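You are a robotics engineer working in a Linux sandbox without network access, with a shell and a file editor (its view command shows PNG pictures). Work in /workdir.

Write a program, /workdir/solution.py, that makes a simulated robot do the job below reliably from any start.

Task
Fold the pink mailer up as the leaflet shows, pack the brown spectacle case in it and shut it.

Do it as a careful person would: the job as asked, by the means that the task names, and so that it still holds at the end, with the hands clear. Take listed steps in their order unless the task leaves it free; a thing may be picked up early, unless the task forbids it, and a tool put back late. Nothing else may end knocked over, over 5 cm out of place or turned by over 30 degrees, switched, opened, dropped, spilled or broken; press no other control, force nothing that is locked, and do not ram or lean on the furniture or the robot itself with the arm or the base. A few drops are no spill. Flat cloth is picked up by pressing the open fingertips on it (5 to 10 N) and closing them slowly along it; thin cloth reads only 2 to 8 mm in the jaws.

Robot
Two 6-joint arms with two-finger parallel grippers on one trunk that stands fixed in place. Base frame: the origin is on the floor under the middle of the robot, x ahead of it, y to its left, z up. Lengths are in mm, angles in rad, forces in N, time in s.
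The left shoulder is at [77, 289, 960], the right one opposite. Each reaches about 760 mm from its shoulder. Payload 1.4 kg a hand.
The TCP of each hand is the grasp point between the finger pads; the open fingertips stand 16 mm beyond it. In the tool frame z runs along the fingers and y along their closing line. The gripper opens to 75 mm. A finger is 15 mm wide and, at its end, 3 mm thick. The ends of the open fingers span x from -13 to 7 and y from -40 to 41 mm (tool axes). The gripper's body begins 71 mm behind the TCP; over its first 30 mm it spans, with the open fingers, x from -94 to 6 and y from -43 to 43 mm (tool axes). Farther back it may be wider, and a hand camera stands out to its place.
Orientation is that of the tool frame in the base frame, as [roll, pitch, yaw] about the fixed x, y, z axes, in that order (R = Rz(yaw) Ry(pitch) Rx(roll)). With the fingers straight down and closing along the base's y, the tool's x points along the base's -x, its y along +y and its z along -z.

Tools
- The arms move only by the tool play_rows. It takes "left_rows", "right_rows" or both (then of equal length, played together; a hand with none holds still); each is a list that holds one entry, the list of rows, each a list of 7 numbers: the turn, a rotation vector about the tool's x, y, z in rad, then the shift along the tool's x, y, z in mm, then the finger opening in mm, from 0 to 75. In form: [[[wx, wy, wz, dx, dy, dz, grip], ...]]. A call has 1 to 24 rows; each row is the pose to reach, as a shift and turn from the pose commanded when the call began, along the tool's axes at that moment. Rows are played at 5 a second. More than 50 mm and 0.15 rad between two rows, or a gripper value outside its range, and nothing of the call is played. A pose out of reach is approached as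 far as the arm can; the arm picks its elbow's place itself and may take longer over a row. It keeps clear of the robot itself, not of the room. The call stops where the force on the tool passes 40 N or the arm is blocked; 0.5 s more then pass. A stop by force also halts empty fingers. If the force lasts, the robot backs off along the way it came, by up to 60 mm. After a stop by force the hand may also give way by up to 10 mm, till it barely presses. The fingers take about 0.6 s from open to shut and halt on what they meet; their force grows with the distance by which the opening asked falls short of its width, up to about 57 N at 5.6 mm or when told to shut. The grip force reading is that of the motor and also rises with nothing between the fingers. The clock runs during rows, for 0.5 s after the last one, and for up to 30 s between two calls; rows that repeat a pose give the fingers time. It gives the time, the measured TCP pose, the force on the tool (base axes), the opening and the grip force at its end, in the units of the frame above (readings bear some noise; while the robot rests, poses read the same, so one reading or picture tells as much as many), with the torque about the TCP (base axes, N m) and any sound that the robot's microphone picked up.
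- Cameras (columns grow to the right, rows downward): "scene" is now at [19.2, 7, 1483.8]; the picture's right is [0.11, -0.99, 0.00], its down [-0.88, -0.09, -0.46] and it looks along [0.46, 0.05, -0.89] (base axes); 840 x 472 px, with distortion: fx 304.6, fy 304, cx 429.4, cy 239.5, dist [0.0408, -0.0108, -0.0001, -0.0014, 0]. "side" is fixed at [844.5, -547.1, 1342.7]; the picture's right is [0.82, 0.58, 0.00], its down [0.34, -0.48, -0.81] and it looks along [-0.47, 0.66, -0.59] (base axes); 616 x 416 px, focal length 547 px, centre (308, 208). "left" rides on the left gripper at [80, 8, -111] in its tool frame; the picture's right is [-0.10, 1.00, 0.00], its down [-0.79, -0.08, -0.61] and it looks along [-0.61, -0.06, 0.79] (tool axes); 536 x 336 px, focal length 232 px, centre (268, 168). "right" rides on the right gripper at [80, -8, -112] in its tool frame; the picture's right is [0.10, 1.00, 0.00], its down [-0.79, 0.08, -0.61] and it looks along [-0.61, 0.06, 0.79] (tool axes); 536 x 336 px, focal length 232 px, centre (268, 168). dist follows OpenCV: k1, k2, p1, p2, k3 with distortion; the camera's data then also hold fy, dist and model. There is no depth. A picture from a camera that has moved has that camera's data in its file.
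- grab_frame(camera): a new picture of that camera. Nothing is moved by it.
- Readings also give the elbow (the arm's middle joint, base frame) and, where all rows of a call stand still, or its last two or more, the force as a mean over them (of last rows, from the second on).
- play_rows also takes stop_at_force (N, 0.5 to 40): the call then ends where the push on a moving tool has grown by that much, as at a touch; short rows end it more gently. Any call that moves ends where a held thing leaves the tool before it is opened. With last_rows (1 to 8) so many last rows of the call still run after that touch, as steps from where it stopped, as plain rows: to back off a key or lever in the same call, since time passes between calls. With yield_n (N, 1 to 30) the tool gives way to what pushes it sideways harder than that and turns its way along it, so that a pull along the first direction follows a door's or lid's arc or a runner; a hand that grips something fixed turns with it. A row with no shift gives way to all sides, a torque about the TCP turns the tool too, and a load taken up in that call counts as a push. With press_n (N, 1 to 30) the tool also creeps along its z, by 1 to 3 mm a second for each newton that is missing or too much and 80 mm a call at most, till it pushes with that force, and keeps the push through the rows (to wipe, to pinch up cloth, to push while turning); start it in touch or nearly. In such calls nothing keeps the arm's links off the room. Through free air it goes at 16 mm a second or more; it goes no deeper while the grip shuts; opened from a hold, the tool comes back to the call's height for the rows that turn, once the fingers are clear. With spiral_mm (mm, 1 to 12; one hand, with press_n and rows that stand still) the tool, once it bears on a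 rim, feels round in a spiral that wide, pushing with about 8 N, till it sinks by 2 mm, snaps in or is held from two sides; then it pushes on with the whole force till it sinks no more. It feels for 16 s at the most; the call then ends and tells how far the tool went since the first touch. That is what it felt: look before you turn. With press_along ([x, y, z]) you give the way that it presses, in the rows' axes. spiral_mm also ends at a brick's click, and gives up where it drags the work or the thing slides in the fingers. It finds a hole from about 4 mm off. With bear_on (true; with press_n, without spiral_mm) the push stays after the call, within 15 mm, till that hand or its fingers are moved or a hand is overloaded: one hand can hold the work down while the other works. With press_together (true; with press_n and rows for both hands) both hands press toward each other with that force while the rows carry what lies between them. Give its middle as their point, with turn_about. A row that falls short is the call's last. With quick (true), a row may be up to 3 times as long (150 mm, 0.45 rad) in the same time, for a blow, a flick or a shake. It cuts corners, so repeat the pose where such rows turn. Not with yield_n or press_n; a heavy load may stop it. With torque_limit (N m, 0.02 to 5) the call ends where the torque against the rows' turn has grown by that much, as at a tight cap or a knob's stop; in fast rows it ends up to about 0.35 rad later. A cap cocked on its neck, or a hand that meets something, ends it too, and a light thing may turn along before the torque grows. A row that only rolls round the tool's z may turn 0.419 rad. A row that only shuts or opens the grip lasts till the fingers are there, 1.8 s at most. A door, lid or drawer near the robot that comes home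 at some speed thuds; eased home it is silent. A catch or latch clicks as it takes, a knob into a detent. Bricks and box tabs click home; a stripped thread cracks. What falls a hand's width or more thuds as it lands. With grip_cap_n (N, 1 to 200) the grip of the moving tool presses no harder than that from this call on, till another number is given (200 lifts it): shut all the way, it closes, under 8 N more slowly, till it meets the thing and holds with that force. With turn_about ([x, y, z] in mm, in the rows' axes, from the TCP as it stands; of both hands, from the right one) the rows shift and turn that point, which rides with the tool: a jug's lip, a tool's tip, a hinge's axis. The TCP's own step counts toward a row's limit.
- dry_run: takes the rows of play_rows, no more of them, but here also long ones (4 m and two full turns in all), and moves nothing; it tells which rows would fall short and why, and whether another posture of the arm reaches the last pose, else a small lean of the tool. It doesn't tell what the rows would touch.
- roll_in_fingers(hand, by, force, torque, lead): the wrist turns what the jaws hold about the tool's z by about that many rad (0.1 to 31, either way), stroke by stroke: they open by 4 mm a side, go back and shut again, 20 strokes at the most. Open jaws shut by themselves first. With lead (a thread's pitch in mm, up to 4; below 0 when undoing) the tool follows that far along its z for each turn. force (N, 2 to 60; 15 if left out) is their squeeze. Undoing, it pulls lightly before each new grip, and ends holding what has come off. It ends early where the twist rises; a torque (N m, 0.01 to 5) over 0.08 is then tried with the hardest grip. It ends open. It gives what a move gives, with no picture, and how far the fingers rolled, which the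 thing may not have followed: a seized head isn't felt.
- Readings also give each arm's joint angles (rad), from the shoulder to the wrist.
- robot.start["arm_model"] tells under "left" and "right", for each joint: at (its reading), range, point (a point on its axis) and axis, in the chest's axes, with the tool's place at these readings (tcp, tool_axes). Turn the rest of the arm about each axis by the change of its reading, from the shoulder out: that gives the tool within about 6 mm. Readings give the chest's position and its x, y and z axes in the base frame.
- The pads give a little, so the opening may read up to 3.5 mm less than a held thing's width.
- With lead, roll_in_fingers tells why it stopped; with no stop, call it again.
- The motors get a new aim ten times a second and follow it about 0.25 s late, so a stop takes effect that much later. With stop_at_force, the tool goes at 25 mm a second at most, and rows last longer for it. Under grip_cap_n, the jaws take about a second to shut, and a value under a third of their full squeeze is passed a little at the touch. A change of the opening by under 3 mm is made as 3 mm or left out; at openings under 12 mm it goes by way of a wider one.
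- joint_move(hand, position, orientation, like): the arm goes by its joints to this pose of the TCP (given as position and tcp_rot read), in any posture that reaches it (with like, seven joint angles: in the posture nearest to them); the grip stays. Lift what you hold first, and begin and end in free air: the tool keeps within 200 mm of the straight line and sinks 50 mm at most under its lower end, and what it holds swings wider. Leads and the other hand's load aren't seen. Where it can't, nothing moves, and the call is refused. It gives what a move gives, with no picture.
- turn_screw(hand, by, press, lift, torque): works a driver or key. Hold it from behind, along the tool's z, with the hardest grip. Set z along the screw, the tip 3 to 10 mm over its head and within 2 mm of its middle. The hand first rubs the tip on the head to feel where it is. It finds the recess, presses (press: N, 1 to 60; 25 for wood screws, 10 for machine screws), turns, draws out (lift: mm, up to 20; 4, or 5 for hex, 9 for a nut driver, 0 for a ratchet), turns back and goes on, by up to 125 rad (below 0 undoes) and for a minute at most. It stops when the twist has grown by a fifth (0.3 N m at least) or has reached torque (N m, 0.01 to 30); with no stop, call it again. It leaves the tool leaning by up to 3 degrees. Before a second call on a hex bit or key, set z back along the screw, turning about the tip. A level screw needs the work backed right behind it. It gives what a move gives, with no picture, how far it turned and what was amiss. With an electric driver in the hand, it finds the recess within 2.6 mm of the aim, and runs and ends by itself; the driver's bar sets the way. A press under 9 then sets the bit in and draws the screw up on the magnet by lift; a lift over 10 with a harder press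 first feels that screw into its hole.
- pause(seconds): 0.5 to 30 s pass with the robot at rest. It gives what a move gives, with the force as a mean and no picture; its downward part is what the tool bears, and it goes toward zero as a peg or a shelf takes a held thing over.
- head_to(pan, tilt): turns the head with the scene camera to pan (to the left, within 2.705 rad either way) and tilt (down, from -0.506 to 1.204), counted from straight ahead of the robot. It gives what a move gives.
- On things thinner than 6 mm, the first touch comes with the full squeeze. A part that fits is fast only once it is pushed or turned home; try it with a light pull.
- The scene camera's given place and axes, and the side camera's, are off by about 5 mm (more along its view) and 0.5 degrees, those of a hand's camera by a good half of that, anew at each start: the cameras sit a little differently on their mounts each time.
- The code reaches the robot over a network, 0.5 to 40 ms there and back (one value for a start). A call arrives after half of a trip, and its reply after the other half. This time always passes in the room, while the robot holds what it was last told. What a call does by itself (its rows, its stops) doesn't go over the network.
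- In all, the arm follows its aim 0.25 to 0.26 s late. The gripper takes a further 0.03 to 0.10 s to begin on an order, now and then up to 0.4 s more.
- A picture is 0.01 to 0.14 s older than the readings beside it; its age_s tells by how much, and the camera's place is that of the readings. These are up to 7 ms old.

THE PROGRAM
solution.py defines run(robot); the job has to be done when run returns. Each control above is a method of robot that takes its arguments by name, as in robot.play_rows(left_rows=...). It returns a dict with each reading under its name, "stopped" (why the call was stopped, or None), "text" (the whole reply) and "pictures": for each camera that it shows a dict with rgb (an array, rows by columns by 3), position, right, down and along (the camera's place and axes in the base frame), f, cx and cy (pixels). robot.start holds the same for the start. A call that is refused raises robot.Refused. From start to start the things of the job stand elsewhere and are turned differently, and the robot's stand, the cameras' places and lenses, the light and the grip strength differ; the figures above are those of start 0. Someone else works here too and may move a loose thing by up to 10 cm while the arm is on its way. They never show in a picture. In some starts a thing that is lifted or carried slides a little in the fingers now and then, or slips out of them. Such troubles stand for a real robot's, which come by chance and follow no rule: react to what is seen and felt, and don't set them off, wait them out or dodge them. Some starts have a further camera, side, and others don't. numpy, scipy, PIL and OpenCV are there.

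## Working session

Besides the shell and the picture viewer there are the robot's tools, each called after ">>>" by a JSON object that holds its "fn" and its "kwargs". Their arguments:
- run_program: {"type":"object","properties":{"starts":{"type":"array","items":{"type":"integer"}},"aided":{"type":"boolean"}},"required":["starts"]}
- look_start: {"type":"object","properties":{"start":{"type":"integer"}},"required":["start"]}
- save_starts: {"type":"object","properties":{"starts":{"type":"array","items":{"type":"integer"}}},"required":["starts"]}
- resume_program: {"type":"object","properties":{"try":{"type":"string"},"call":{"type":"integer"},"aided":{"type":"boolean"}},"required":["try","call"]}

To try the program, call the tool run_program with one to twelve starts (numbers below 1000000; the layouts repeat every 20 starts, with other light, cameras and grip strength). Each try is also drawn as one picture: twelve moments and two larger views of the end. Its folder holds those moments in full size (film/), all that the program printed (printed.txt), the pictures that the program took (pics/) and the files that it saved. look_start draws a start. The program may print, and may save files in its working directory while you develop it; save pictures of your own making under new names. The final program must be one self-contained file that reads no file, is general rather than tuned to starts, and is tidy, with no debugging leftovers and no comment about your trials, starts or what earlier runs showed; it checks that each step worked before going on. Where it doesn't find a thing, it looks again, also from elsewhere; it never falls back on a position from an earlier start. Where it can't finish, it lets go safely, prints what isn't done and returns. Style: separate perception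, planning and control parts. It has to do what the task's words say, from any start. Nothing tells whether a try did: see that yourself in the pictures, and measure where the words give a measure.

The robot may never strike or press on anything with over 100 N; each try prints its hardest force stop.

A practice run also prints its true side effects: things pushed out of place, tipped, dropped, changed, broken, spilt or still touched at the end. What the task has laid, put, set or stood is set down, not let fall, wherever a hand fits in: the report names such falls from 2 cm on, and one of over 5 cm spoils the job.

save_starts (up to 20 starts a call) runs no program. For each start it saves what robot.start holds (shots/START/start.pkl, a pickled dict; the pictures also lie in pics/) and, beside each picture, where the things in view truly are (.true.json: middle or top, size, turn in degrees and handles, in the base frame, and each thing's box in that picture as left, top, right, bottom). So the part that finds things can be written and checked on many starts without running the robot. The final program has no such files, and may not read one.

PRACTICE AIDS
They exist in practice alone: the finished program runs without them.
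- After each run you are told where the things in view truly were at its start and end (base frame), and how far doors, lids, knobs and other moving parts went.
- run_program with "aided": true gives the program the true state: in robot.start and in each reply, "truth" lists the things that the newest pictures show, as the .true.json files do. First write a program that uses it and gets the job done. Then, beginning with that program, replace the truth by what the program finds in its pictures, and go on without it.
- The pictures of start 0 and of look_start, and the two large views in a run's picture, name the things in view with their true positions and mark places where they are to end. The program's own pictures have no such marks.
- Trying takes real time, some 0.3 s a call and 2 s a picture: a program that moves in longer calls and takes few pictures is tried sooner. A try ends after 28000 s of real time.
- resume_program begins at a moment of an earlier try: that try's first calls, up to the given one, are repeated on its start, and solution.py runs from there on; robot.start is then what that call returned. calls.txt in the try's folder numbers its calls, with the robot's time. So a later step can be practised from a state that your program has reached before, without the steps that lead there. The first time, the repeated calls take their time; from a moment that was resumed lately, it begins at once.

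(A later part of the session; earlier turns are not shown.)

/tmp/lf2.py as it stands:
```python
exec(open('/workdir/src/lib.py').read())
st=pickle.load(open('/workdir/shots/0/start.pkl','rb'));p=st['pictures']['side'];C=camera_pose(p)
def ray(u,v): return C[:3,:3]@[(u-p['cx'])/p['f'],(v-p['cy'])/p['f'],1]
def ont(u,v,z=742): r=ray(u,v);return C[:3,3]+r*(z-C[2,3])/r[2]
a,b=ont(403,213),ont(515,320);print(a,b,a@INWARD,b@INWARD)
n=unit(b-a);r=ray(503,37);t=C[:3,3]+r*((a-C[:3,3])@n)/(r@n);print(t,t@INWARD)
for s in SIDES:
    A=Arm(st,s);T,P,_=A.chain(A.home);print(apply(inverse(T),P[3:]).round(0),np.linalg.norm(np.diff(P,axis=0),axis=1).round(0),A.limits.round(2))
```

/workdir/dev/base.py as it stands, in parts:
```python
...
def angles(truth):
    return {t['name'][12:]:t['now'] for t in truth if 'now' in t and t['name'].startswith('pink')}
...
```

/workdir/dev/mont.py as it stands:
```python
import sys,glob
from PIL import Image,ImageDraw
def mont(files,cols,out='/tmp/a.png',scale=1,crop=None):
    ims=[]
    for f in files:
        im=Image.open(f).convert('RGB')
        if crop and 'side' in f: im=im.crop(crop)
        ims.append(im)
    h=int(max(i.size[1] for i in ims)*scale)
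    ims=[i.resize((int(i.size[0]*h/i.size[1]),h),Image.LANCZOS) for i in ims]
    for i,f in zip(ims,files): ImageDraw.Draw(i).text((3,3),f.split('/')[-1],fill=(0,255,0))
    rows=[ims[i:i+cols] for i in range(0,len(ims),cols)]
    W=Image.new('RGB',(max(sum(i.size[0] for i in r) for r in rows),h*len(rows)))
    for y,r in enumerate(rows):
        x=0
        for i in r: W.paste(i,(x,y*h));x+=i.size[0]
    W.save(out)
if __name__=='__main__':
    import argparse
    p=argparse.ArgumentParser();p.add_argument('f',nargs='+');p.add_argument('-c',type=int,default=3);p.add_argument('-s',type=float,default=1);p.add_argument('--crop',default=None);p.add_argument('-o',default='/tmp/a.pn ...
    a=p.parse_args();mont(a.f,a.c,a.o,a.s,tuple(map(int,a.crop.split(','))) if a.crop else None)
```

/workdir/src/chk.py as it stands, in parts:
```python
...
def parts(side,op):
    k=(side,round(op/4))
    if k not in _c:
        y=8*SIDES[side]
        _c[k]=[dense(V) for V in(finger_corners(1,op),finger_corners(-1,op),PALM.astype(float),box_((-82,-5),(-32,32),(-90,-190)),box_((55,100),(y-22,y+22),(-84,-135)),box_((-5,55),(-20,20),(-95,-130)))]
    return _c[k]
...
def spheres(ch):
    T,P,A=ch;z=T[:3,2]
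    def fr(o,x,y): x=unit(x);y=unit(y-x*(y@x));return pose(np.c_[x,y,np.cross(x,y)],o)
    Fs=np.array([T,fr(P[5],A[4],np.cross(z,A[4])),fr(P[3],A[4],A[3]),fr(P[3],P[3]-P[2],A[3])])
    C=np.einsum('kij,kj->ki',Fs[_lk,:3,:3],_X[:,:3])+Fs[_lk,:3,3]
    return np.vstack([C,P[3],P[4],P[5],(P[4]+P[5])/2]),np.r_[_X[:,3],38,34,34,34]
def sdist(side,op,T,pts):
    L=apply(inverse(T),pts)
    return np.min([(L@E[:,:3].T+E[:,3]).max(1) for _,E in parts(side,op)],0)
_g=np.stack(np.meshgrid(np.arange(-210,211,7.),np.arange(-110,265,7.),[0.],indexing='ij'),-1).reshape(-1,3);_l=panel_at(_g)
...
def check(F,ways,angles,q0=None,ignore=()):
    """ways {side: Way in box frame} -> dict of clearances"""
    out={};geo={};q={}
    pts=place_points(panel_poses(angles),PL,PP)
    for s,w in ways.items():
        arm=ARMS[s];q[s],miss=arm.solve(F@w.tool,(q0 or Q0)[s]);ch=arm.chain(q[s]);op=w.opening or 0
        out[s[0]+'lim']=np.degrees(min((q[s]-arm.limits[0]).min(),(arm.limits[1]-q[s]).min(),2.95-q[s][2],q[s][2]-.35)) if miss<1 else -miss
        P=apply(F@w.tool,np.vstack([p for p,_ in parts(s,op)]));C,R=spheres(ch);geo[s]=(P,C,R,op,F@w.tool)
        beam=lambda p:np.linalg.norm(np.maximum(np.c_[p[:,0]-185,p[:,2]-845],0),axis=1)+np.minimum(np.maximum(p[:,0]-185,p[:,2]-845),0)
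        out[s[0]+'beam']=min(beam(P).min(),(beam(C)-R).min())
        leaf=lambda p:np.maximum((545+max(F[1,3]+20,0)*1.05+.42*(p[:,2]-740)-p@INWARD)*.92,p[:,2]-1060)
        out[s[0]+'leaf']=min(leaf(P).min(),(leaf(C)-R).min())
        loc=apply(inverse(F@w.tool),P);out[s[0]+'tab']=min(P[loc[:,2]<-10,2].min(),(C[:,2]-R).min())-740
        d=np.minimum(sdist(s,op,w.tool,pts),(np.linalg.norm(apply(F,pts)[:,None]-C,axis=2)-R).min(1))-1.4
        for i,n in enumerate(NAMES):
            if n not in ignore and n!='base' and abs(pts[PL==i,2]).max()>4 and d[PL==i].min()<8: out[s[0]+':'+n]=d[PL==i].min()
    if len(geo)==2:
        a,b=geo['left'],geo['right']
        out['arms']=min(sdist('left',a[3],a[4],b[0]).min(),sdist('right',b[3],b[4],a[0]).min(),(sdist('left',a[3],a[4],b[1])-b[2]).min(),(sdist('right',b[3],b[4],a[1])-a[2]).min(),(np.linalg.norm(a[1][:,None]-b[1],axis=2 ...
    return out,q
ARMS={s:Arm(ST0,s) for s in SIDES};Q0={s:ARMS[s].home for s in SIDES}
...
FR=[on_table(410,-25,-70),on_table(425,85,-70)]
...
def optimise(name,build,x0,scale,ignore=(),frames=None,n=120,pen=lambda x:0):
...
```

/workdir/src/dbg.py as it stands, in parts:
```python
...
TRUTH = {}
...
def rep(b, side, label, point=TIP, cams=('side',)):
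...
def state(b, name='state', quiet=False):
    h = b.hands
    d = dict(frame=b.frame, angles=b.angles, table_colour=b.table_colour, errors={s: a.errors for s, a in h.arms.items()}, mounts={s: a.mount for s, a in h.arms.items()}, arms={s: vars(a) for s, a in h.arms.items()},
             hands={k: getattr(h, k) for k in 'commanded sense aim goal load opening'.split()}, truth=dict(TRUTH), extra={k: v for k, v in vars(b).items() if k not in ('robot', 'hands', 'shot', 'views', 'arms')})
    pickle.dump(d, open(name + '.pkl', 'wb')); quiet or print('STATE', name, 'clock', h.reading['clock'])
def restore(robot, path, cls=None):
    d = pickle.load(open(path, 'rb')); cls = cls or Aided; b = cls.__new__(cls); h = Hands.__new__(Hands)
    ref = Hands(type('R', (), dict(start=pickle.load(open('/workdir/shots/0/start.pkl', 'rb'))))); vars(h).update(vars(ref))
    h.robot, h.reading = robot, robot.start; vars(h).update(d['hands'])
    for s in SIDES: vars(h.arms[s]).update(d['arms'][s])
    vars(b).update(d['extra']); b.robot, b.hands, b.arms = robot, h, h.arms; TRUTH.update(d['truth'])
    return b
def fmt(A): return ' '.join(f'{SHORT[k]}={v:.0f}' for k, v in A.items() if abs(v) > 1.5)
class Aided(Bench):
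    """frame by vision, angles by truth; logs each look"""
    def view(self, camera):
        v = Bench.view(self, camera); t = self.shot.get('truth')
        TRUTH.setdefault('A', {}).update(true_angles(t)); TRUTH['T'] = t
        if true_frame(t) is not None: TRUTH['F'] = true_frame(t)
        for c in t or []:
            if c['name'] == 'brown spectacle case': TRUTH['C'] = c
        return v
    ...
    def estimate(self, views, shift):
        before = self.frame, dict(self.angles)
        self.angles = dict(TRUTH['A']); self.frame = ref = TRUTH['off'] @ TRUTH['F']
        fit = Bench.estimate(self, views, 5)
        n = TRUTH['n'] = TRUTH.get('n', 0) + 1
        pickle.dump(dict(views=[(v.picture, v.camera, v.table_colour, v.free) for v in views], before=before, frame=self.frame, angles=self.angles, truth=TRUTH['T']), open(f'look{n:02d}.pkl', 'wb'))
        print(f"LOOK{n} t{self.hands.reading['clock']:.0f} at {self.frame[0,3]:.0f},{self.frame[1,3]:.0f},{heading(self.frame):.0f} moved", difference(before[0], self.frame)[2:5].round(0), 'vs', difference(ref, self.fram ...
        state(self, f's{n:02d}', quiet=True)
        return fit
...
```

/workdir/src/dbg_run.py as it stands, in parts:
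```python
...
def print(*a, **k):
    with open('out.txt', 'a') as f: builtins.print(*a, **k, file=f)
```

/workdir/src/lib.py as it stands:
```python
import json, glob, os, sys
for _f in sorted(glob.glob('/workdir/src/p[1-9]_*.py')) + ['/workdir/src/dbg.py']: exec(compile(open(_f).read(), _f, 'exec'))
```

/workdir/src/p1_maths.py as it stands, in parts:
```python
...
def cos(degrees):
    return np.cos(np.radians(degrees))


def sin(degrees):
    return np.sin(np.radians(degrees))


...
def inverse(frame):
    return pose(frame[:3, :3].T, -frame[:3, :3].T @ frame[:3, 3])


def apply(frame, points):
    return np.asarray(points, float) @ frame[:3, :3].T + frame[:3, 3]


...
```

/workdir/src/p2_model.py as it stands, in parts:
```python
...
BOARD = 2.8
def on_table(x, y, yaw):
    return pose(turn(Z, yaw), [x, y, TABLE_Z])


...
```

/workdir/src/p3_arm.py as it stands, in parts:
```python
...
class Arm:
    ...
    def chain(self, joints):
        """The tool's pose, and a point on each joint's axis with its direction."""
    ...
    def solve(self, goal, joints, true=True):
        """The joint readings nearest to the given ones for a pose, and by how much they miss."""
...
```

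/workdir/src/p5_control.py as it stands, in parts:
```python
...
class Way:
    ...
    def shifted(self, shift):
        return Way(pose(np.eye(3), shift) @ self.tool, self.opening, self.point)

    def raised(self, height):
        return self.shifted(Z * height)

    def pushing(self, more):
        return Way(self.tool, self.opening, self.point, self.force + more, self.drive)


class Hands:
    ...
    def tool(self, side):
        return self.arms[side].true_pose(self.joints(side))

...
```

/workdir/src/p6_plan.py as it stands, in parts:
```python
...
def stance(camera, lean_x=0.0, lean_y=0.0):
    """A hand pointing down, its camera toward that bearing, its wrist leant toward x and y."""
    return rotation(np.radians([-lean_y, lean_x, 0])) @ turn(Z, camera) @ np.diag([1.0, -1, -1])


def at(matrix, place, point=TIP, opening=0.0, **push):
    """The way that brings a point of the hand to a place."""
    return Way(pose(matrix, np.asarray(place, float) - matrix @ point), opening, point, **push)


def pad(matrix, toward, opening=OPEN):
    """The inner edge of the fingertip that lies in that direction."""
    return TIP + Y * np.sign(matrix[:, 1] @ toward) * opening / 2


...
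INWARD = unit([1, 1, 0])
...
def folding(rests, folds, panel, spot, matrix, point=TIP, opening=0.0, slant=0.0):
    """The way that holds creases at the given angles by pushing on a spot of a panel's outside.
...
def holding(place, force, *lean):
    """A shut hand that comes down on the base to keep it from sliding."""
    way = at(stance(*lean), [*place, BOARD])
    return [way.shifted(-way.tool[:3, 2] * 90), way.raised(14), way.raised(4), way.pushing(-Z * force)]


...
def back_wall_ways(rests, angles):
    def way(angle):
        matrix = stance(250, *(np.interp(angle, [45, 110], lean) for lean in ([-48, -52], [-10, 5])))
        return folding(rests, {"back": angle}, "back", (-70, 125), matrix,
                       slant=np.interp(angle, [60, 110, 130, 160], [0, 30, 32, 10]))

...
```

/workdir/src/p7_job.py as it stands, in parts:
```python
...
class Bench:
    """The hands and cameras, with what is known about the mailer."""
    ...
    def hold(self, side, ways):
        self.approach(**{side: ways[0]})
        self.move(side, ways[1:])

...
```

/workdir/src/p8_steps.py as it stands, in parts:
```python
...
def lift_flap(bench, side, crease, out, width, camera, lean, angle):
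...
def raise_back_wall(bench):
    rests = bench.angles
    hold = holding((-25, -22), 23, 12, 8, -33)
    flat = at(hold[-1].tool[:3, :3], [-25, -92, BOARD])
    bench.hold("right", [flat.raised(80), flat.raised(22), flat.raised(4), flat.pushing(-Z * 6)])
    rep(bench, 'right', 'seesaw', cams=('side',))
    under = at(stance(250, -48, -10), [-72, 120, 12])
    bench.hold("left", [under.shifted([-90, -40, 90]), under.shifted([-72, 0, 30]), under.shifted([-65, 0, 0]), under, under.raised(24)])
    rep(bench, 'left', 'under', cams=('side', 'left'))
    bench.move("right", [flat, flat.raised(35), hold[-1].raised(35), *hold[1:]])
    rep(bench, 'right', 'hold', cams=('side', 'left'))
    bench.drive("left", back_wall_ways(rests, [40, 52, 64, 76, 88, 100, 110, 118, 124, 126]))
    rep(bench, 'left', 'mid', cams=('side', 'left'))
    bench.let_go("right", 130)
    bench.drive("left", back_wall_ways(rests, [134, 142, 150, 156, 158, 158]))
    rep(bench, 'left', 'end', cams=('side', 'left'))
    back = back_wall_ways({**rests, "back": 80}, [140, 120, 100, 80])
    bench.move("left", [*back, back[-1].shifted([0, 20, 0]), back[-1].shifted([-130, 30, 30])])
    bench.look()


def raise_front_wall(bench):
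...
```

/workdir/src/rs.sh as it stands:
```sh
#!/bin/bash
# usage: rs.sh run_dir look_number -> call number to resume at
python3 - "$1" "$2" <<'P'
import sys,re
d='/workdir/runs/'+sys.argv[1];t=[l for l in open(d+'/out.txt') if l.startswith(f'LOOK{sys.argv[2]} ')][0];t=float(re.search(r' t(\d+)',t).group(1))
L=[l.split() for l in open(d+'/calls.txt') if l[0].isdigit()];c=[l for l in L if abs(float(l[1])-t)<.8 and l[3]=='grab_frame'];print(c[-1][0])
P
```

>>> {"fn": "resume_program", "kwargs": {"try": "025_start0", "call": 143, "aided": true}}

```text
start 0: the program ran to its end; ended at 365 s after 85 calls; force stops 0; side effects: none; picture: runs/026_start0/film.png
truly, at the start (base frame, mm): pink mailer middle [401.0, 27.0, 741.0], turned -80.0 degrees; brown spectacle case middle [606.0, -123.0, 756.0], turned -175.0 degrees; pink mailer inside top [405.0, 28.0, 743.0], turned -80.0 degrees; pink mailer left front ear middle [301.0, 131.0, 741.0], turned to -0.0 degrees (shut 90.0, open 0.0); pink mailer left outer wall middle [380.0, 149.0, 741.0], turned to -0.0 degrees (shut 90.0, open 0.0); pink mailer front wall middle [321.0, 13.0, 741.0], turned to 0.0 degrees (shut 90.0, open 0.0); pink mailer left wall top middle [375.0, 178.0, 741.0], turned to 0.0 degrees (shut 90.0, open 0.0); pink mailer left inner wall middle [370.0, 206.0, 741.0], turned to 0.0 degrees (shut 90.0, open 0.0); pink mailer right front ear middle [342.0, -105.0, 741.0], turned to -0.0 degrees (shut 90.0, open 0.0); pink mailer left back ear middle [460.0, 159.0, 741.0], turned to 0.0 degrees (shut 90.0, open 0.0); pink mailer right wall top middle [428.0, -123.0, 741.0], turned to 0.0 degrees (shut 90.0, open 0.0); pink mailer right outer wall middle [423.0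, -95.0, 741.0], turned to -0.0 degrees (shut 90.0, open 0.0); pink mailer back wall middle [482.0, 41.0, 741.0], turned to -0.0 degrees (shut 90.0, open 0.0); pink mailer right inner wall middle [433.0, -151.0, 741.0], turned to 0.0 degrees (shut 90.0, open 0.0); pink mailer left lid wing middle [544.0, 159.0, 741.0], turned to 0.0 degrees (shut 90.0, open 0.0); pink mailer right back ear middle [501.0, -77.0, 741.0], turned to 0.0 degrees (shut 90.0, open 0.0)
truly, at the end (base frame, mm): pink mailer middle [403.0, -38.0, 742.0], turned -81.0 degrees; brown spectacle case middle [620.0, -301.0, 756.0], turned 173.0 degrees; pink mailer inside top [407.0, -38.0, 743.0], turned -81.0 degrees; pink mailer right inner wall middle [431.0, -216.0, 751.0], turned to 20.4 degrees (shut 90.0, open 0.0); pink mailer right front ear middle [343.0, -169.0, 748.0], turned to 0.0 degrees (shut 90.0, open 0.0); pink mailer right wall top middle [427.0, -189.0, 742.0], turned to -0.2 degrees (shut 90.0, open 0.0); pink mailer right outer wall middle [423.0, -161.0, 742.0], turned to 0.5 degrees (shut 90.0, open 0.0); pink mailer left inner wall middle [375.0, 140.0, 749.0], turned to 16.8 degrees (shut 90.0, open 0.0); pink mailer left wall top middle [380.0, 113.0, 742.0], turned to -0.5 degrees (shut 90.0, open 0.0); pink mailer right back ear middle [502.0, -144.0, 742.0], turned to 0.1 degrees (shut 90.0, open 0.0); pink mailer left outer wall middle [384.0, 84.0, 742.0], turned to 0.1 degrees (shut 90.0, open 0.0); pink mailer left back ear middle [465.0, 92.0, 742.0], turned to 0.0 degrees (shut 90.0, open 0.0); pink mailer front wall middle [324.0, -51.0, 748.0], turned to 15.9 degrees (shut 90.0, open 0.0); pink mailer left front ear middle [306.0, 67.0, 748.0], turned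 to 0.0 degrees (shut 90.0, open 0.0); pink mailer left lid wing middle [549.0, 91.0, 742.0], turned to 0.3 degrees (shut 90.0, open 0.0); pink mailer back wall middle [485.0, -26.0, 742.0], turned to -0.0 degrees (shut 90.0, open 0.0)
truly, parts that move: pink mailer left front ear turns from 90 (shut) to 0 (open) degrees: -0 at the start, -0 to -0 on the way, 0 at the end; pink mailer left outer wall turns from 90 (shut) to 0 (open) degrees: -0 at the start, -0.1 to 0.6 on the way, 0.1 at the end; pink mailer front wall turns from 90 (shut) to 0 (open) degrees: 0 at the start, 0 to 49.4 on the way, 15.9 at the end; pink mailer left wall top turns from 90 (shut) to 0 (open) degrees: 0 at the start, -0.5 to 14.2 on the way, -0.5 at the end; pink mailer left inner wall turns from 90 (shut) to 0 (open) degrees: 0 at the start, 0 to 48.8 on the way, 16.8 at the end; pink mailer right front ear turns from 90 (shut) to 0 (open) degrees: -0 at the start, -0 to -0 on the way, 0 at the end; pink mailer left back ear turns from 90 (shut) to 0 (open) degrees: 0 at the start, 0 to 0 on the way, 0 at the end; pink mailer right wall top turns from 90 (shut) to 0 (open) degrees: 0 at the start, -0.2 to 14.5 on the way, -0.2 at the end
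```

```bash
cd /workdir; cat runs/026_start0/out.txt
```

```text
clamp   l t246 tip [-217.   -6.   -2.] err [-5. -2. -1.] rot 2 f [ 0. -1. 21.] w67/10N box [ 0. -5.  1.] front=21
up      l t265 tip [-172.   -5.   19.] err [ -5.  -1. -10.] rot 1 f [-2.  1. 16.] w45/9N box [ 0. -1.  1.] LI=49 front=21
LOOK5 t273 at 415,-13,-71 moved [ 0.  1. -0.] vs [-0.  0. -2.] 0.94 LI=17 front=21
clamp   r t289 tip [209.  -6.  -5.] err [ 1. -1.  0.] rot 1 f [-2. -0. 17.] w69/8N box [0. 1. 1.] LI=17 front=21
up      r t308 tip [166.  -5.  17.] err [ 4.  0. -9.] rot 0 f [ 4. -0. 17.] w45/9N box [ 0. -4.  2.] LI=17 RI=50 front=21
LOOK6 t315 at 414,-7,-71 moved [-0. -5.  2.] vs [-1.  0. -1.] 0.94 LI=17 RI=20 front=21
seesaw  r t324 tip [-25. -96.   2.] err [-0. -4. -1.] rot 1 f [ 0. -1.  7.] w0/44N box [ 1. -0. -2.] LI=17 RI=20 front=13
under   l t331 tip [-74. 119.  30.] err [-2. -1. -6.] rot 1 f [-0.  1. -1.] w0/44N box [-8. 17. -7.] LI=17 RI=20 front=16
hold    r t336 tip [-19. -36.  -6.] err [  6. -14.  -9.] rot 3 f [ 2. -4. 28.] w0/44N box [-8. 17. -4.] LI=17 RI=20 front=16
  l [-62. 100.  52.] err [  8. -10.   8.] F4-3 box [-8. 17. -4.] 
  l [-66.  89.  57.] err [  4. -11.   2.] F5-5 box [-8. 17. -4.] 
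  l [-69.  80.  61.] err [ 1. -8. -1.] F5-5 box [-8. 17. -4.] 
  l [-71.  68.  66.] err [-1. -7. -2.] F6-6 box [-8. 17. -4.] 
  l [-73.  52.  67.] err [-3. -9. -3.] F7-8 box [-8. 17. -4.] 
  l [-71.  43.  68.] err [-1. -3. -1.] F9-9 box [-8. 17. -4.] 
  l [-70.  33.  67.] err [ 0. -2.  1.] F10-9 box [-8. 17. -4.] 
  l [-74.  20.  58.] err [-4. -5. -5.] F11-10 box [-8. 17. -4.] 
  l [-68.  22.  61.] err [2. 2. 2.] F11-10 box [-8. 17. -4.] 
  l [-70.  15.  57.] err [ 0. -2. -0.] F12-10 box [-8. 17. -4.] 
mid     l t346 tip [-70.  15.  57.] err [ 0. -2. -0.] rot 0 f [-0.  0.  0.] w0/44N box [-8. 17. -4.] LI=17 RI=20 front=16
  l [-105.  -31.    4.] err [-35. -41. -48.] F12-14 box [-8. 18. -5.] 
  l [-68.   3.  44.] err [ 2. -0. -1.] F12-13 box [-8. 18. -5.] 
  l [-68.  -1.  41.] err [2. 1. 5.] F12-12 box [-8. 18. -5.] 
  l [-72.  -9.  28.] err [-2. -3. -3.] F12-13 box [-8. 18. -5.] 
  l [-71.  -8.  28.] err [-1. -1. -0.] F13-13 box [-8. 18. -5.] 
  l [-70.  -9.  28.] err [-0. -2. -0.] F13-13 box [-8. 18. -5.] 
end     l t356 tip [-70.  -9.  28.] err [-0. -2. -0.] rot 1 f [-0.  0.  1.] w0/44N box [-8. 18. -5.] LI=17 RI=20 front=16
LOOK7 t365 at 415,-27,-80 moved [-9. 19. -6.] vs [-0.  1. -1.] 0.88 LI=17 RI=20 front=16
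```

```bash
cd /workdir; ls runs/026_start0/pics/*.png; python3 dev/mont.py $(ls runs/026_start0/pics/*_side.png | head -2) -c 2 -s 1.5 --crop 130,100,560,416
```

```text
runs/026_start0/pics/175_scene.png
runs/026_start0/pics/199_left.png
runs/026_start0/pics/200_right.png
runs/026_start0/pics/201_scene.png
runs/026_start0/pics/225_left.png
runs/026_start0/pics/226_right.png
runs/026_start0/pics/227_scene.png
runs/026_start0/pics/231_side.png
runs/026_start0/pics/234_side.png
runs/026_start0/pics/235_left.png
runs/026_start0/pics/238_side.png
runs/026_start0/pics/239_left.png
runs/026_start0/pics/250_side.png
runs/026_start0/pics/251_left.png
runs/026_start0/pics/260_side.png
runs/026_start0/pics/261_left.png
runs/026_start0/pics/264_left.png
runs/026_start0/pics/265_right.png
runs/026_start0/pics/266_scene.png
```

View /tmp/a.png

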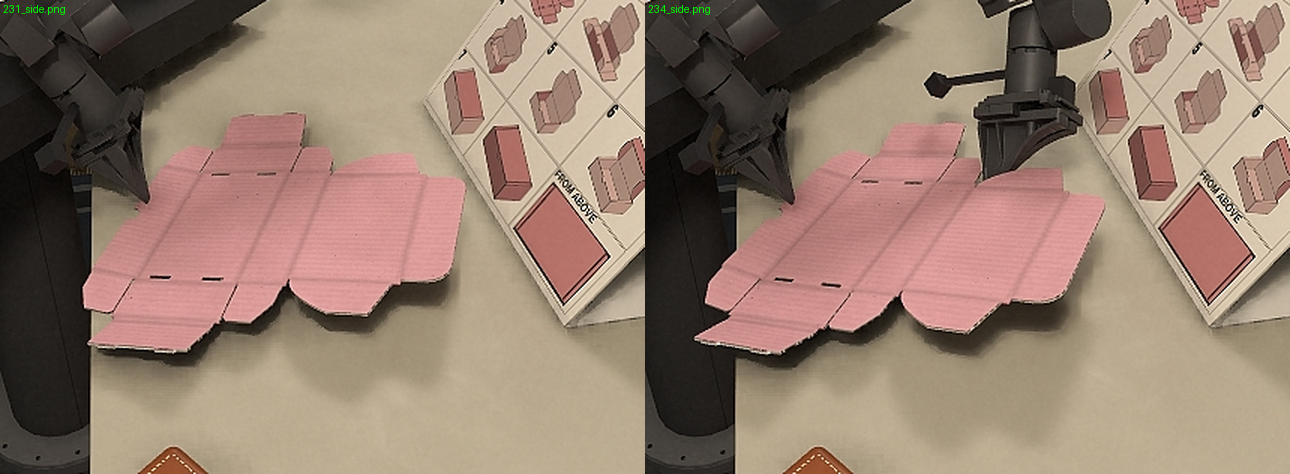

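```bash
cd /workdir/src; sed -i 's/ont(403,213),ont(515,320)/ont(413,169),ont(507,317)/; s/ray(503,37)/ray(501,38)/' /tmp/lf2.py; python3 /tmp/lf2.py | head -2; cat > /tmp/lf3.py <<'E'
exec(open('/workdir/src/chk.py').read())
F=on_table(418,-20,-70)
for cam,lx,ly in((250,-48,-10),(233,-57,10),(280,-55,0),(280,-55,-10),(270,-60,-10),(290,-50,-20)):
    w=at(stance(cam,lx,ly),[-125,120,14]);arm=ARMS['left'];q,m=arm.solve(F@w.tool,arm.home);ch=arm.chain(q);C,R=spheres(ch)
    s=C@INWARD+R*1.08-.42*(C[:,2]-740);k=s.argmax();print(cam,lx,ly,round(m),'foot needed',s.max().round(),'at',C[k].round(),R[k].round(),'e',((C[k,0]-C[k,1])*.707).round(),q.round(2))
E
python3 /tmp/lf3.py
```

```text
[464.85780384 364.03566811 742.        ] [761.88460032  73.60493853 742.        ] 586.1161948914109 590.7803185333601
[ 560.10246497  461.44346176 1007.18998993] 722.3420520811761
250 -48 -10 0 foot needed 493.0 at [489. 260. 914.] 34.0 e 162.0 [ 0.09  0.76  1.96 -0.19  0.92  0.3 ]
233 -57 10 0 foot needed 562.0 at [541. 286. 881.] 34.0 e 180.0 [ 0.03  0.96  1.6   0.27  0.59 -0.1 ]
280 -55 0 0 foot needed 556.0 at [513. 299. 869.] 34.0 e 152.0 [ 0.    0.93  1.8  -0.04  0.69  0.74]
280 -55 -10 0 foot needed 525.0 at [483. 291. 881.] 34.0 e 135.0 [ 0.02  0.86  2.   -0.37  0.79  0.82]
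270 -60 -10 0 foot needed 529.0 at [480. 296. 876.] 34.0 e 130.0 [ 0.01  0.88  2.01 -0.49  0.71  0.7 ]
290 -50 -20 0 foot needed 489.0 at [453. 277. 890.] 34.0 e 125.0 [ 0.06  0.79  2.16 -0.58  0.97  1.01]
```

```bash
cd /workdir/src; sed -i 's/+\.42\*(p\[:,2\]-740)-p@INWARD)\*\.92/+.5*(p[:,2]-740)-p@INWARD)*.9/' chk.py; python3 - <<'E'
s=open('p6_plan.py').read()
s=s.replace('''        matrix = stance(250, *(np.interp(angle, [45, 110], lean) for lean in ([-48, -52], [-10, 5])))
        return folding(rests, {"back": angle}, "back", (-70, 125), matrix,
''','''        matrix = stance(*(np.interp(angle, [45, 110], a) for a in ([280, 265], [-55, -52], [-10, 8])))
        return folding(rests, {"back": angle}, "back", (-66, 122), matrix,
''')
open('p6_plan.py','w').write(s)
s=open('p8_steps.py').read()
s=s.replace("under = at(stance(250, -48, -10), [-72, 120, 12])","under = at(stance(280, -55, -10), [-72, 110, 12])")
s=s.replace("under.shifted([-65, 0, 0]), under, under.raised(24)]","under.shifted([-65, 0, 0]), under, under.shifted([6, 0, 12])]")
s=s.replace("hold = holding((-25, -22), 23, 12, 8, -33)","hold = holding((-25, -10), 25, 12, 8, -33)")
s=s.replace("[flat.raised(80), flat.raised(22), flat.raised(4), flat.pushing(-Z * 6)]","[flat.raised(80), flat.raised(28), flat.raised(4), flat.pushing(-Z * 6)]")
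s=s.replace("[40, 52, 64, 76,","[28, 40, 52, 64, 76,")
open('p8_steps.py','w').write(s)
E
cat > x_b.py <<'E'
def run(robot):
    b = restore(robot, '/workdir/runs/026_start0/s06.pkl')
    try:
        lift_flap(b, 'left', (-40, -56.5), -Y, 51.5, 180, 20, 60)
        TRUTH['verbose'] = 1
        raise_back_wall(b)
        if b.angles.get('back', 0) > 60: raise_front_wall(b)
    except Trouble as e: print('TROUBLE', e)
E
./mk x_b.py; ./rs.sh 026_start0 6
```

```text
191
```

>>> {"fn": "resume_program", "kwargs": {"try": "026_start0", "call": 195, "aided": true}}

```text
start 0: the program ran to its end; ended at 332 s after 3 calls; force stops 1, the hardest at 44 N; side effects: none; picture: runs/027_start0/film.png
truly, at the start (base frame, mm): pink mailer middle [401.0, 27.0, 741.0], turned -80.0 degrees; brown spectacle case middle [606.0, -123.0, 756.0], turned -175.0 degrees; pink mailer inside top [405.0, 28.0, 743.0], turned -80.0 degrees; pink mailer left front ear middle [301.0, 131.0, 741.0], turned to -0.0 degrees (shut 90.0, open 0.0); pink mailer left outer wall middle [380.0, 149.0, 741.0], turned to -0.0 degrees (shut 90.0, open 0.0); pink mailer front wall middle [321.0, 13.0, 741.0], turned to 0.0 degrees (shut 90.0, open 0.0); pink mailer left wall top middle [375.0, 178.0, 741.0], turned to 0.0 degrees (shut 90.0, open 0.0); pink mailer left inner wall middle [370.0, 206.0, 741.0], turned to 0.0 degrees (shut 90.0, open 0.0); pink mailer right front ear middle [342.0, -105.0, 741.0], turned to -0.0 degrees (shut 90.0, open 0.0); pink mailer left back ear middle [460.0, 159.0, 741.0], turned to 0.0 degrees (shut 90.0, open 0.0); pink mailer right wall top middle [428.0, -123.0, 741.0], turned to 0.0 degrees (shut 90.0, open 0.0); pink mailer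 right outer wall middle [423.0, -95.0, 741.0], turned to -0.0 degrees (shut 90.0, open 0.0); pink mailer back wall middle [482.0, 41.0, 741.0], turned to -0.0 degrees (shut 90.0, open 0.0); pink mailer right inner wall middle [433.0, -151.0, 741.0], turned to 0.0 degrees (shut 90.0, open 0.0); pink mailer left lid wing middle [544.0, 159.0, 741.0], turned to 0.0 degrees (shut 90.0, open 0.0); pink mailer right back ear middle [501.0, -77.0, 741.0], turned to 0.0 degrees (shut 90.0, open 0.0)
truly, at the end (base frame, mm): pink mailer middle [400.0, -45.0, 742.0], turned -69.0 degrees; brown spectacle case middle [620.0, -301.0, 756.0], turned 173.0 degrees; pink mailer inside top [404.0, -44.0, 743.0], turned -69.0 degrees; pink mailer left inner wall middle [336.0, 123.0, 749.0], turned to 16.8 degrees (shut 90.0, open 0.0); pink mailer right front ear middle [368.0, -185.0, 748.0], turned to 0.0 degrees (shut 90.0, open 0.0); pink mailer left wall top middle [346.0, 98.0, 742.0], turned to -0.5 degrees (shut 90.0, open 0.0); pink mailer left outer wall middle [356.0, 71.0, 742.0], turned to 0.3 degrees (shut 90.0, open 0.0); pink mailer left back ear middle [433.0, 95.0, 742.0], turned to 0.0 degrees (shut 90.0, open 0.0); pink mailer right inner wall middle [464.0, -213.0, 751.0], turned to 20.4 degrees (shut 90.0, open 0.0); pink mailer right wall top middle [455.0, -188.0, 742.0], turned to -0.2 degrees (shut 90.0, open 0.0); pink mailer left front ear middle [283.0, 38.0, 748.0], turned to 0.0 degrees (shut 90.0, open 0.0); pink mailer right outer wall middle [445.0, -161.0, 742.0], turned to 0.3 degrees (shut 90.0, open 0.0); pink mailer front wall middle [325.0, -74.0, 748.0], turned to 16.0 degrees (shut 90.0, open 0.0); pink mailer left lid wing middle [516.0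, 112.0, 742.0], turned to -0.0 degrees (shut 90.0, open 0.0); pink mailer right back ear middle [518.0, -128.0, 742.0], turned to 0.0 degrees (shut 90.0, open 0.0); pink mailer back wall middle [477.0, -16.0, 742.0], turned to 0.1 degrees (shut 90.0, open 0.0)
truly, parts that move: pink mailer left front ear turns from 90 (shut) to 0 (open) degrees: -0 at the start, -0 to -0 on the way, 0 at the end; pink mailer left outer wall turns from 90 (shut) to 0 (open) degrees: -0 at the start, -0.1 to 0.3 on the way, 0.3 at the end; pink mailer front wall turns from 90 (shut) to 0 (open) degrees: 0 at the start, 0 to 20.7 on the way, 16 at the end; pink mailer left wall top turns from 90 (shut) to 0 (open) degrees: 0 at the start, -0.5 to 14.2 on the way, -0.5 at the end; pink mailer left inner wall turns from 90 (shut) to 0 (open) degrees: 0 at the start, 0 to 48.8 on the way, 16.8 at the end; pink mailer right front ear turns from 90 (shut) to 0 (open) degrees: -0 at the start, -0 to -0 on the way, 0 at the end; pink mailer left back ear turns from 90 (shut) to 0 (open) degrees: 0 at the start, 0 to 0 on the way, 0 at the end; pink mailer right wall top turns from 90 (shut) to 0 (open) degrees: 0 at the start, -0.2 to 14.5 on the way, -0.2 at the end
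```

```bash
cd /workdir; cat runs/027_start0/out.txt; sed -n '193,200p' runs/027_start0/calls.txt
```

```text
  !! t332 ['stopped in row 11 (left hand): the force on the tool passed its limit at 44 N (the readings are from after the stop); the commanded pose is now the measured one']
TROUBLE stopped in row 11 (left hand): the force on the tool passed its limit at 44 N (the readings are from after the stop); the commanded pose is now the measured one
193 321.5 s play_rows
194 323.8 s play_rows
195 323.8 s grab_frame
196 326.2 s play_rows
197 329.4 s play_rows
198 332.3 s play_rows
```

```bash
cd /workdir/src; python3 - <<'E'
s=open('dbg.py').read()
s=s.replace("def restore(robot, path, cls=None):\n",'''class Counted:
    def __init__(s, robot): s._r = robot
    def __getattr__(s, k):
        a = getattr(s._r, k)
        if k in ('start', 'Refused'): return a
        def f(*x, **y):
            TRUTH['calls'] = TRUTH.get('calls', 0) + 1
            return a(*x, **y)
        return f
def restore(robot, path, call=None, cls=None):
    robot = Counted(robot)
''')
s=s.replace("TRUTH.update(d['truth'])\n","TRUTH.update(d['truth']); TRUTH['calls'] = call or TRUTH['calls']\n    assert abs(d.get('clock', robot.start['clock']) - robot.start['clock']) < .3, 'wrong call'\n")
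s=s.replace("    d = dict(frame=b.frame,","    d = dict(clock=b.shot['clock'], frame=b.frame,")
s=s.replace('''print(f"LOOK{n} t''','''print(f"LOOK{n} call {TRUTH.get('calls')} t''')
s=s.replace('''    def view(self, camera):
        v = Bench''','''    def __init__(self, robot): Bench.__init__(self, Counted(robot))
    def view(self, camera):
        v = Bench''')
open('dbg.py','w').write(s)
E
sed -i "s#s06.pkl')#s06.pkl', 191)#" x_b.py; ./mk x_b.py
```

```text
(no output)
```

>>> {"fn": "resume_program", "kwargs": {"try": "026_start0", "call": 191, "aided": true}}

```text
start 0: the program crashed; ended at 359 s after 25 calls; force stops 0; side effects: none; picture: runs/028_start0/film.png
truly, at the start (base frame, mm): pink mailer middle [401.0, 27.0, 741.0], turned -80.0 degrees; brown spectacle case middle [606.0, -123.0, 756.0], turned -175.0 degrees; pink mailer inside top [405.0, 28.0, 743.0], turned -80.0 degrees; pink mailer left front ear middle [301.0, 131.0, 741.0], turned to -0.0 degrees (shut 90.0, open 0.0); pink mailer left outer wall middle [380.0, 149.0, 741.0], turned to -0.0 degrees (shut 90.0, open 0.0); pink mailer front wall middle [321.0, 13.0, 741.0], turned to 0.0 degrees (shut 90.0, open 0.0); pink mailer left wall top middle [375.0, 178.0, 741.0], turned to 0.0 degrees (shut 90.0, open 0.0); pink mailer left inner wall middle [370.0, 206.0, 741.0], turned to 0.0 degrees (shut 90.0, open 0.0); pink mailer right front ear middle [342.0, -105.0, 741.0], turned to -0.0 degrees (shut 90.0, open 0.0); pink mailer left back ear middle [460.0, 159.0, 741.0], turned to 0.0 degrees (shut 90.0, open 0.0); pink mailer right wall top middle [428.0, -123.0, 741.0], turned to 0.0 degrees (shut 90.0, open 0.0); pink mailer right outer wall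 middle [423.0, -95.0, 741.0], turned to -0.0 degrees (shut 90.0, open 0.0); pink mailer back wall middle [482.0, 41.0, 741.0], turned to -0.0 degrees (shut 90.0, open 0.0); pink mailer right inner wall middle [433.0, -151.0, 741.0], turned to 0.0 degrees (shut 90.0, open 0.0); pink mailer left lid wing middle [544.0, 159.0, 741.0], turned to 0.0 degrees (shut 90.0, open 0.0); pink mailer right back ear middle [501.0, -77.0, 741.0], turned to 0.0 degrees (shut 90.0, open 0.0)
truly, at the end (base frame, mm): pink mailer middle [403.0, -18.0, 742.0], turned -73.0 degrees; brown spectacle case middle [620.0, -301.0, 756.0], turned 173.0 degrees; pink mailer inside top [407.0, -17.0, 743.0], turned -73.0 degrees; pink mailer right front ear middle [367.0, -155.0, 756.0], turned to 0.0 degrees (shut 90.0, open 0.0); pink mailer right inner wall middle [457.0, -189.0, 750.0], turned to 20.4 degrees (shut 90.0, open 0.0); pink mailer right wall top middle [449.0, -164.0, 742.0], turned to -0.2 degrees (shut 90.0, open 0.0); pink mailer right outer wall middle [440.0, -136.0, 742.0], turned to 0.2 degrees (shut 90.0, open 0.0); pink mailer left inner wall middle [349.0, 154.0, 749.0], turned to 16.8 degrees (shut 90.0, open 0.0); pink mailer left wall top middle [358.0, 128.0, 742.0], turned to -0.5 degrees (shut 90.0, open 0.0); pink mailer left back ear middle [445.0, 120.0, 742.0], turned to 0.0 degrees (shut 90.0, open 0.0); pink mailer left outer wall middle [366.0, 100.0, 742.0], turned to 0.1 degrees (shut 90.0, open 0.0); pink mailer front wall middle [330.0, -41.0, 757.0], turned to 37.2 degrees (shut 90.0, open 0.0); pink mailer right back ear middle [516.0, -108.0, 742.0], turned to 0.1 degrees (shut 90.0, open 0.0); pink mailer left front ear middle [295.0, 74.0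, 756.0], turned to 0.0 degrees (shut 90.0, open 0.0); pink mailer left lid wing middle [528.0, 132.0, 742.0], turned to 0.0 degrees (shut 90.0, open 0.0); pink mailer back wall middle [482.0, 7.0, 742.0], turned to 0.0 degrees (shut 90.0, open 0.0)
truly, parts that move: pink mailer left front ear turns from 90 (shut) to 0 (open) degrees: -0 at the start, -0 to -0 on the way, 0 at the end; pink mailer left outer wall turns from 90 (shut) to 0 (open) degrees: -0 at the start, -0.1 to 0.2 on the way, 0.1 at the end; pink mailer front wall turns from 90 (shut) to 0 (open) degrees: 0 at the start, 0 to 75.3 on the way, 37.2 at the end; pink mailer left wall top turns from 90 (shut) to 0 (open) degrees: 0 at the start, -0.5 to 14.2 on the way, -0.5 at the end; pink mailer left inner wall turns from 90 (shut) to 0 (open) degrees: 0 at the start, 0 to 48.8 on the way, 16.8 at the end; pink mailer right front ear turns from 90 (shut) to 0 (open) degrees: -0 at the start, -0 to -0 on the way, 0 at the end; pink mailer left back ear turns from 90 (shut) to 0 (open) degrees: 0 at the start, 0 to 0 on the way, 0 at the end; pink mailer right wall top turns from 90 (shut) to 0 (open) degrees: 0 at the start, -0.2 to 14.5 on the way, -0.2 at the end
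Traceback (most recent call last):
  File "solution.py", line 1315, in run
    lift_flap(b, 'left', (-40, -56.5), -Y, 51.5, 180, 20, 60)
    ~~~~~~~~~^^^^^^^^^^^^^^^^^^^^^^^^^^^^^^^^^^^^^^^^^^^^^^^^
  File "solution.py", line 1186, in lift_flap
    bench.look()
    ~~~~~~~~~~^^
  File "solution.py", line 1073, in look
    self.estimate(views, shift)
    ~~~~~~~~~~~~~^^^^^^^^^^^^^^
  File "solution.py", line 1294, in estimate
    state(self, f's{n:02d}', quiet=True)
    ~~~~~^^^^^^^^^^^^^^^^^^^^^^^^^^^^^^^
  File "solution.py", line 1253, in state
    d = dict(clock=b.shot['clock'], frame=b.frame, angles=b.angles, table_colour=b.table_colour, errors={s: a.errors for s, a in h.arms.items()}, mounts={s: a.mount for s, a in h.arms.items()}, arms={s: vars(a) for s, a in h.arms.items()},
                   ~~~~~~^^^^^^^^^
KeyError: 'clock'
```

```bash
cd /workdir; cat runs/028_start0/out.txt; tail -2 runs/028_start0/calls.txt
```

```text
clamp   l t331 tip [ -47. -112.   -1.] err [-4. -1. -1.] rot 1 f [-0.  1. 20.] w61/10N box [ 1. -1. -1.] LI=17 RI=20 front=21
up      l t352 tip [-45. -68.  19.] err [ -1.  -3. -14.] rot 2 f [-1. -4. 19.] w44/11N box [ 1. -0. -0.] LI=17 RI=20 front=75
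LOOK7 call 216 t359 at 414,-6,-71 moved [-0. -1.  0.] vs [ 0.  1. -1.] 0.91 LI=17 RI=20 front=37
215 358.9 s grab_frame
216 358.9 s grab_frame
```

```bash
cd /workdir/src; sed -i "s/clock=b.shot\['clock'\]/clock=h.reading['clock']/" dbg.py; python3 - <<'E'
s=open('p8_steps.py').read()
a=s.index("    flat = at(hold");b=s.index("    rep(bench, 'right', 'seesaw'")
s=s[:a]+'''    touch, flat = (at(hold[-1].tool[:3, :3], [-25, -56.5 - 32 * cos(a), BOARD + 32 * sin(a)])
                   for a in (rests["front"], 0))
    bench.hold("right", [touch.raised(70), touch.raised(8), touch, flat.pushing(-Z * 6)])
'''+s[b:]
s=s.replace("[flat, flat.raised(35), hold[-1].raised(35), *hold[1:]]","[flat, touch.raised(15), hold[-1].raised(45), *hold[1:]]")
open('p8_steps.py','w').write(s)
E
./mk x_b.py
```

```text
(no output)
```

>>> {"fn": "resume_program", "kwargs": {"try": "026_start0", "call": 191, "aided": true}}

```text
start 0: the program ran to its end; ended at 380 s after 34 calls; force stops 1, the hardest at 40 N; side effects: sale mailer is still touched; sale mailer left dust is still touched; picture: runs/029_start0/film.png
truly, at the start (base frame, mm): pink mailer middle [401.0, 27.0, 741.0], turned -80.0 degrees; brown spectacle case middle [606.0, -123.0, 756.0], turned -175.0 degrees; pink mailer inside top [405.0, 28.0, 743.0], turned -80.0 degrees; pink mailer left front ear middle [301.0, 131.0, 741.0], turned to -0.0 degrees (shut 90.0, open 0.0); pink mailer left outer wall middle [380.0, 149.0, 741.0], turned to -0.0 degrees (shut 90.0, open 0.0); pink mailer front wall middle [321.0, 13.0, 741.0], turned to 0.0 degrees (shut 90.0, open 0.0); pink mailer left wall top middle [375.0, 178.0, 741.0], turned to 0.0 degrees (shut 90.0, open 0.0); pink mailer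 left inner wall middle [370.0, 206.0, 741.0], turned to 0.0 degrees (shut 90.0, open 0.0); pink mailer right front ear middle [342.0, -105.0, 741.0], turned to -0.0 degrees (shut 90.0, open 0.0); pink mailer left back ear middle [460.0, 159.0, 741.0], turned to 0.0 degrees (shut 90.0, open 0.0); pink mailer right wall top middle [428.0, -123.0, 741.0], turned to 0.0 degrees (shut 90.0, open 0.0); pink mailer right outer wall middle [423.0, -95.0, 741.0], turned to -0.0 degrees (shut 90.0, open 0.0); pink mailer back wall middle [482.0, 41.0, 741.0], turned to -0.0 degrees (shut 90.0, open 0.0); pink mailer right inner wall middle [433.0, -151.0, 741.0], turned to 0.0 degrees (shut 90.0, open 0.0); pink mailer left lid wing middle [544.0, 159.0, 741.0], turned to 0.0 degrees (shut 90.0, open 0.0); pink mailer right back ear middle [501.0, -77.0, 741.0], turned to 0.0 degrees (shut 90.0, open 0.0)
truly, at the end (base frame, mm): pink mailer middle [400.0, -35.0, 742.0], turned -77.0 degrees; brown spectacle case middle [620.0, -301.0, 756.0], turned 173.0 degrees; pink mailer inside top [404.0, -34.0, 743.0], turned -77.0 degrees; pink mailer left back ear middle [452.0, 99.0, 749.0], turned to 6.3 degrees (shut 90.0, open 0.0); pink mailer left lid wing middle [535.0, 103.0, 763.0], turned to 1.9 degrees (shut 90.0, open 0.0); pink mailer front wall middle [323.0, -52.0, 754.0], turned to 28.5 degrees (shut 90.0, open 0.0); pink mailer left outer wall middle [373.0, 86.0, 742.0], turned to 0.2 degrees (shut 90.0, open 0.0); pink mailer back wall middle [480.0, -17.0, 746.0], turned to 11.1 degrees (shut 90.0, open 0.0); pink mailer left front ear middle [298.0, 65.0, 753.0], turned to -0.0 degrees (shut 90.0, open 0.0); pink mailer left wall top middle [367.0, 114.0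, 742.0], turned to -0.5 degrees (shut 90.0, open 0.0); pink mailer lid middle [557.0, 0.0, 763.0], turned to 0.6 degrees (shut 90.0, open 0.0); pink mailer left inner wall middle [360.0, 141.0, 749.0], turned to 16.9 degrees (shut 90.0, open 0.0); pink mailer right outer wall middle [427.0, -156.0, 742.0], turned to 0.5 degrees (shut 90.0, open 0.0); pink mailer right front ear middle [351.0, -169.0, 753.0], turned to 0.0 degrees (shut 90.0, open 0.0); pink mailer tuck flap middle [630.0, 17.0, 778.0], turned to 0.0 degrees (shut 90.0, open 0.0); pink mailer right back ear middle [505.0, -134.0, 746.0], turned to 0.1 degrees (shut 90.0, open 0.0)
truly, parts that move: pink mailer left front ear turns from 90 (shut) to 0 (open) degrees: -0 at the start, -0 to -0 on the way, -0 at the end; pink mailer left outer wall turns from 90 (shut) to 0 (open) degrees: -0 at the start, -0 to 0.7 on the way, 0.2 at the end; pink mailer front wall turns from 90 (shut) to 0 (open) degrees: 0 at the start, 0 to 75.8 on the way, 28.5 at the end; pink mailer left wall top turns from 90 (shut) to 0 (open) degrees: 0 at the start, -0.5 to 0 on the way, -0.5 at the end; pink mailer left inner wall turns from 90 (shut) to 0 (open) degrees: 0 at the start, 0 to 16.9 on the way, 16.9 at the end; pink mailer right front ear turns from 90 (shut) to 0 (open) degrees: -0 at the start, -0 to -0 on the way, 0 at the end; pink mailer left back ear turns from 90 (shut) to 0 (open) degrees: 0 at the start, 0 to 6.3 on the way, 6.3 at the end; pink mailer right wall top turns from 90 (shut) to 0 (open) degrees: 0 at the start, -0.2 to 0 on the way, -0.2 at the end
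```

```bash
cd /workdir; cat runs/029_start0/out.txt; python3 dev/mont.py $(ls runs/029_start0/pics/*_side.png | head -9) -c 3 -s 1.2 --crop 130,60,560,400
```

```text
clamp   l t331 tip [ -47. -112.   -1.] err [-4. -1. -2.] rot 1 f [ 0.  0. 20.] w62/9N box [ 1. -1. -1.] LI=17 RI=20 front=21
up      l t351 tip [-45. -68.  19.] err [ -2.  -3. -14.] rot 2 f [-1. -4. 19.] w44/11N box [ 1. -0. -0.] LI=17 RI=20 front=76
LOOK7 call 216 t358 at 415,-6,-71 moved [-0. -1.  1.] vs [ 0.  0. -1.] 0.93 LI=17 RI=20 front=38
seesaw  r t367 tip [-23. -93.   2.] err [ 2. -4. -1.] rot 1 f [ 1. -3. 11.] w0/40N box [ 1. -0. -6.] LI=17 RI=20 front=23
under   l t374 tip [-71. 111.  20.] err [-5.  1. -4.] rot 1 f [-1.  1. -0.] w0/44N box [-1.  5. -6.] LI=17 RI=20 front=26
  !! t380 ['stopped in row 23 (right hand): the force on the tool passed its limit at 40 N (the readings are from after the stop); the commanded pose is now the measured one']
TROUBLE stopped in row 23 (right hand): the force on the tool passed its limit at 40 N (the readings are from after the stop); the commanded pose is now the measured one
```

View /tmp/a.png

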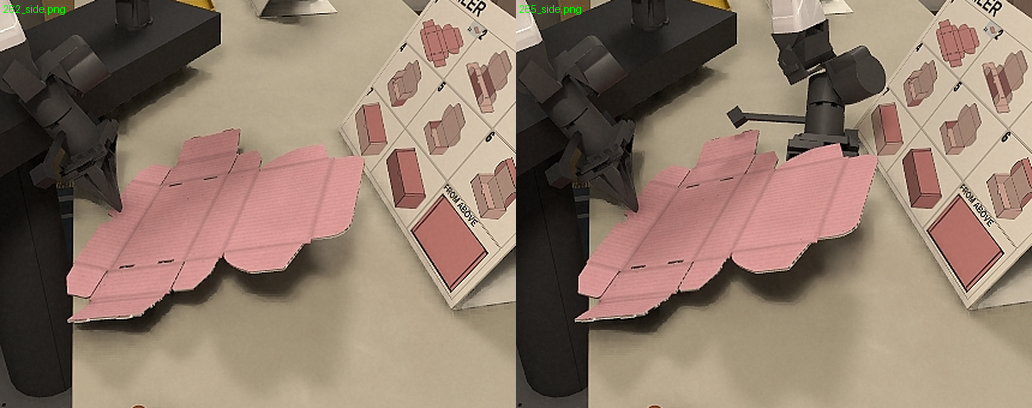

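```bash
cd /workdir/src; python3 - <<'E'
s=open('chk.py').read()
s=s.replace("def sdist(side,op,T,pts):\n    L=apply(inverse(T),pts)\n    return np.min([(L@E[:,:3].T+E[:,3]).max(1) for _,E in parts(side,op)],0)","def sdist(side,op,T,pts,skip=None):\n    L=apply(inverse(T),pts)\n    return np.min([(L@E[:,:3].T+E[:,3]).max(1) for k,(_,E) in enumerate(parts(side,op)) if k!=skip],0)")
s=s.replace("d=np.minimum(sdist(s,op,w.tool,pts),","d=np.minimum(sdist(s,op,w.tool,pts,(0 if w.point[1]>0 else 1) if getattr(w,'skip',0) else None),")
open('chk.py','w').write(s)
E
cat > /tmp/d6.py <<'E'
exec(open('/workdir/src/chk.py').read())
FR[:]=[on_table(412,-25,-69),on_table(425,90,-72)]
def scoop(x):
    camH,hlx,hly,hx,lx0,ly0,cam,lx,ly,op=x;op=min(op,75)
    hold=at(stance(camH,hlx,hly),[np.clip(hx,-30,10),-8,2.8]);st=[]
    for a,lead,px in((8,18,140),(8,18,76),(30,12,76),(50,8,76),(70,5,76),(92,8,76)):
        t=np.clip((a-15)/77,0,1);M=stance(270+(cam-270)*t,lx0+(lx-lx0)*t,ly0+(ly-ly0)*t);o=75+(op-75)*t
        w=at(M,[-px,56.5+66*cos(a),66*sin(a)],pad(M,np.array([0,sin(a),-cos(a)]),o),o);w.skip=1
        st.append((dict(left=w,right=hold),{'front':25,'back':a+lead,'lid':4,'left inner':18,'right inner':18,'left wing':15}))
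    return st
x0=[12,8,-33,-10,-62,-5,200,-48,0,75] if sys.argv[1]=='a' else [12,20,-25,0,-60,-5,190,-45,-5,55]
optimise('scoop',scoop,x0,[20,8,8,15,3,5,12,6,8,12],(),n=150,pen=lambda x:max(0,x[4]+58))
E
(python3 /tmp/d6.py a & python3 /tmp/d6.py b; wait)
```

```text
== scoop [-128, 6, -46, 110, -71, -19, 211, -76, 2, 97] -15
  (412,-25,-69) llim=22@0 lleaf=8@0 ltab=3@0 l:left inner=-0@5 rtab=6@0 r:front=8@0 l:left back ear=5@1 l:left wing=-1@4 l:lid=4@5
  (425,90,-72) llim=13@5 lleaf=25@0 ltab=3@0 l:left inner=-0@5 rtab=6@0 r:front=8@0 l:left back ear=5@1 l:left wing=-1@4 l:lid=4@5
== scoop [-38, 10, -43, 39, -73, -18, 188, -70, 1, 49] -23
  (412,-25,-69) llim=18@0 lleaf=5@0 ltab=-0@0 l:left inner=-5@5 rtab=15@0 r:front=6@0 r:right front ear=6@0 arms=23@5 l:left back ear=5@1 l:left wing=-4@4 l:lid=8@5
  (425,90,-72) llim=16@0 lleaf=22@0 ltab=-0@0 l:left inner=-5@5 rtab=15@0 r:front=6@0 r:right front ear=6@0 arms=23@5 l:left back ear=5@1 l:left wing=-4@4 l:lid=8@5
```

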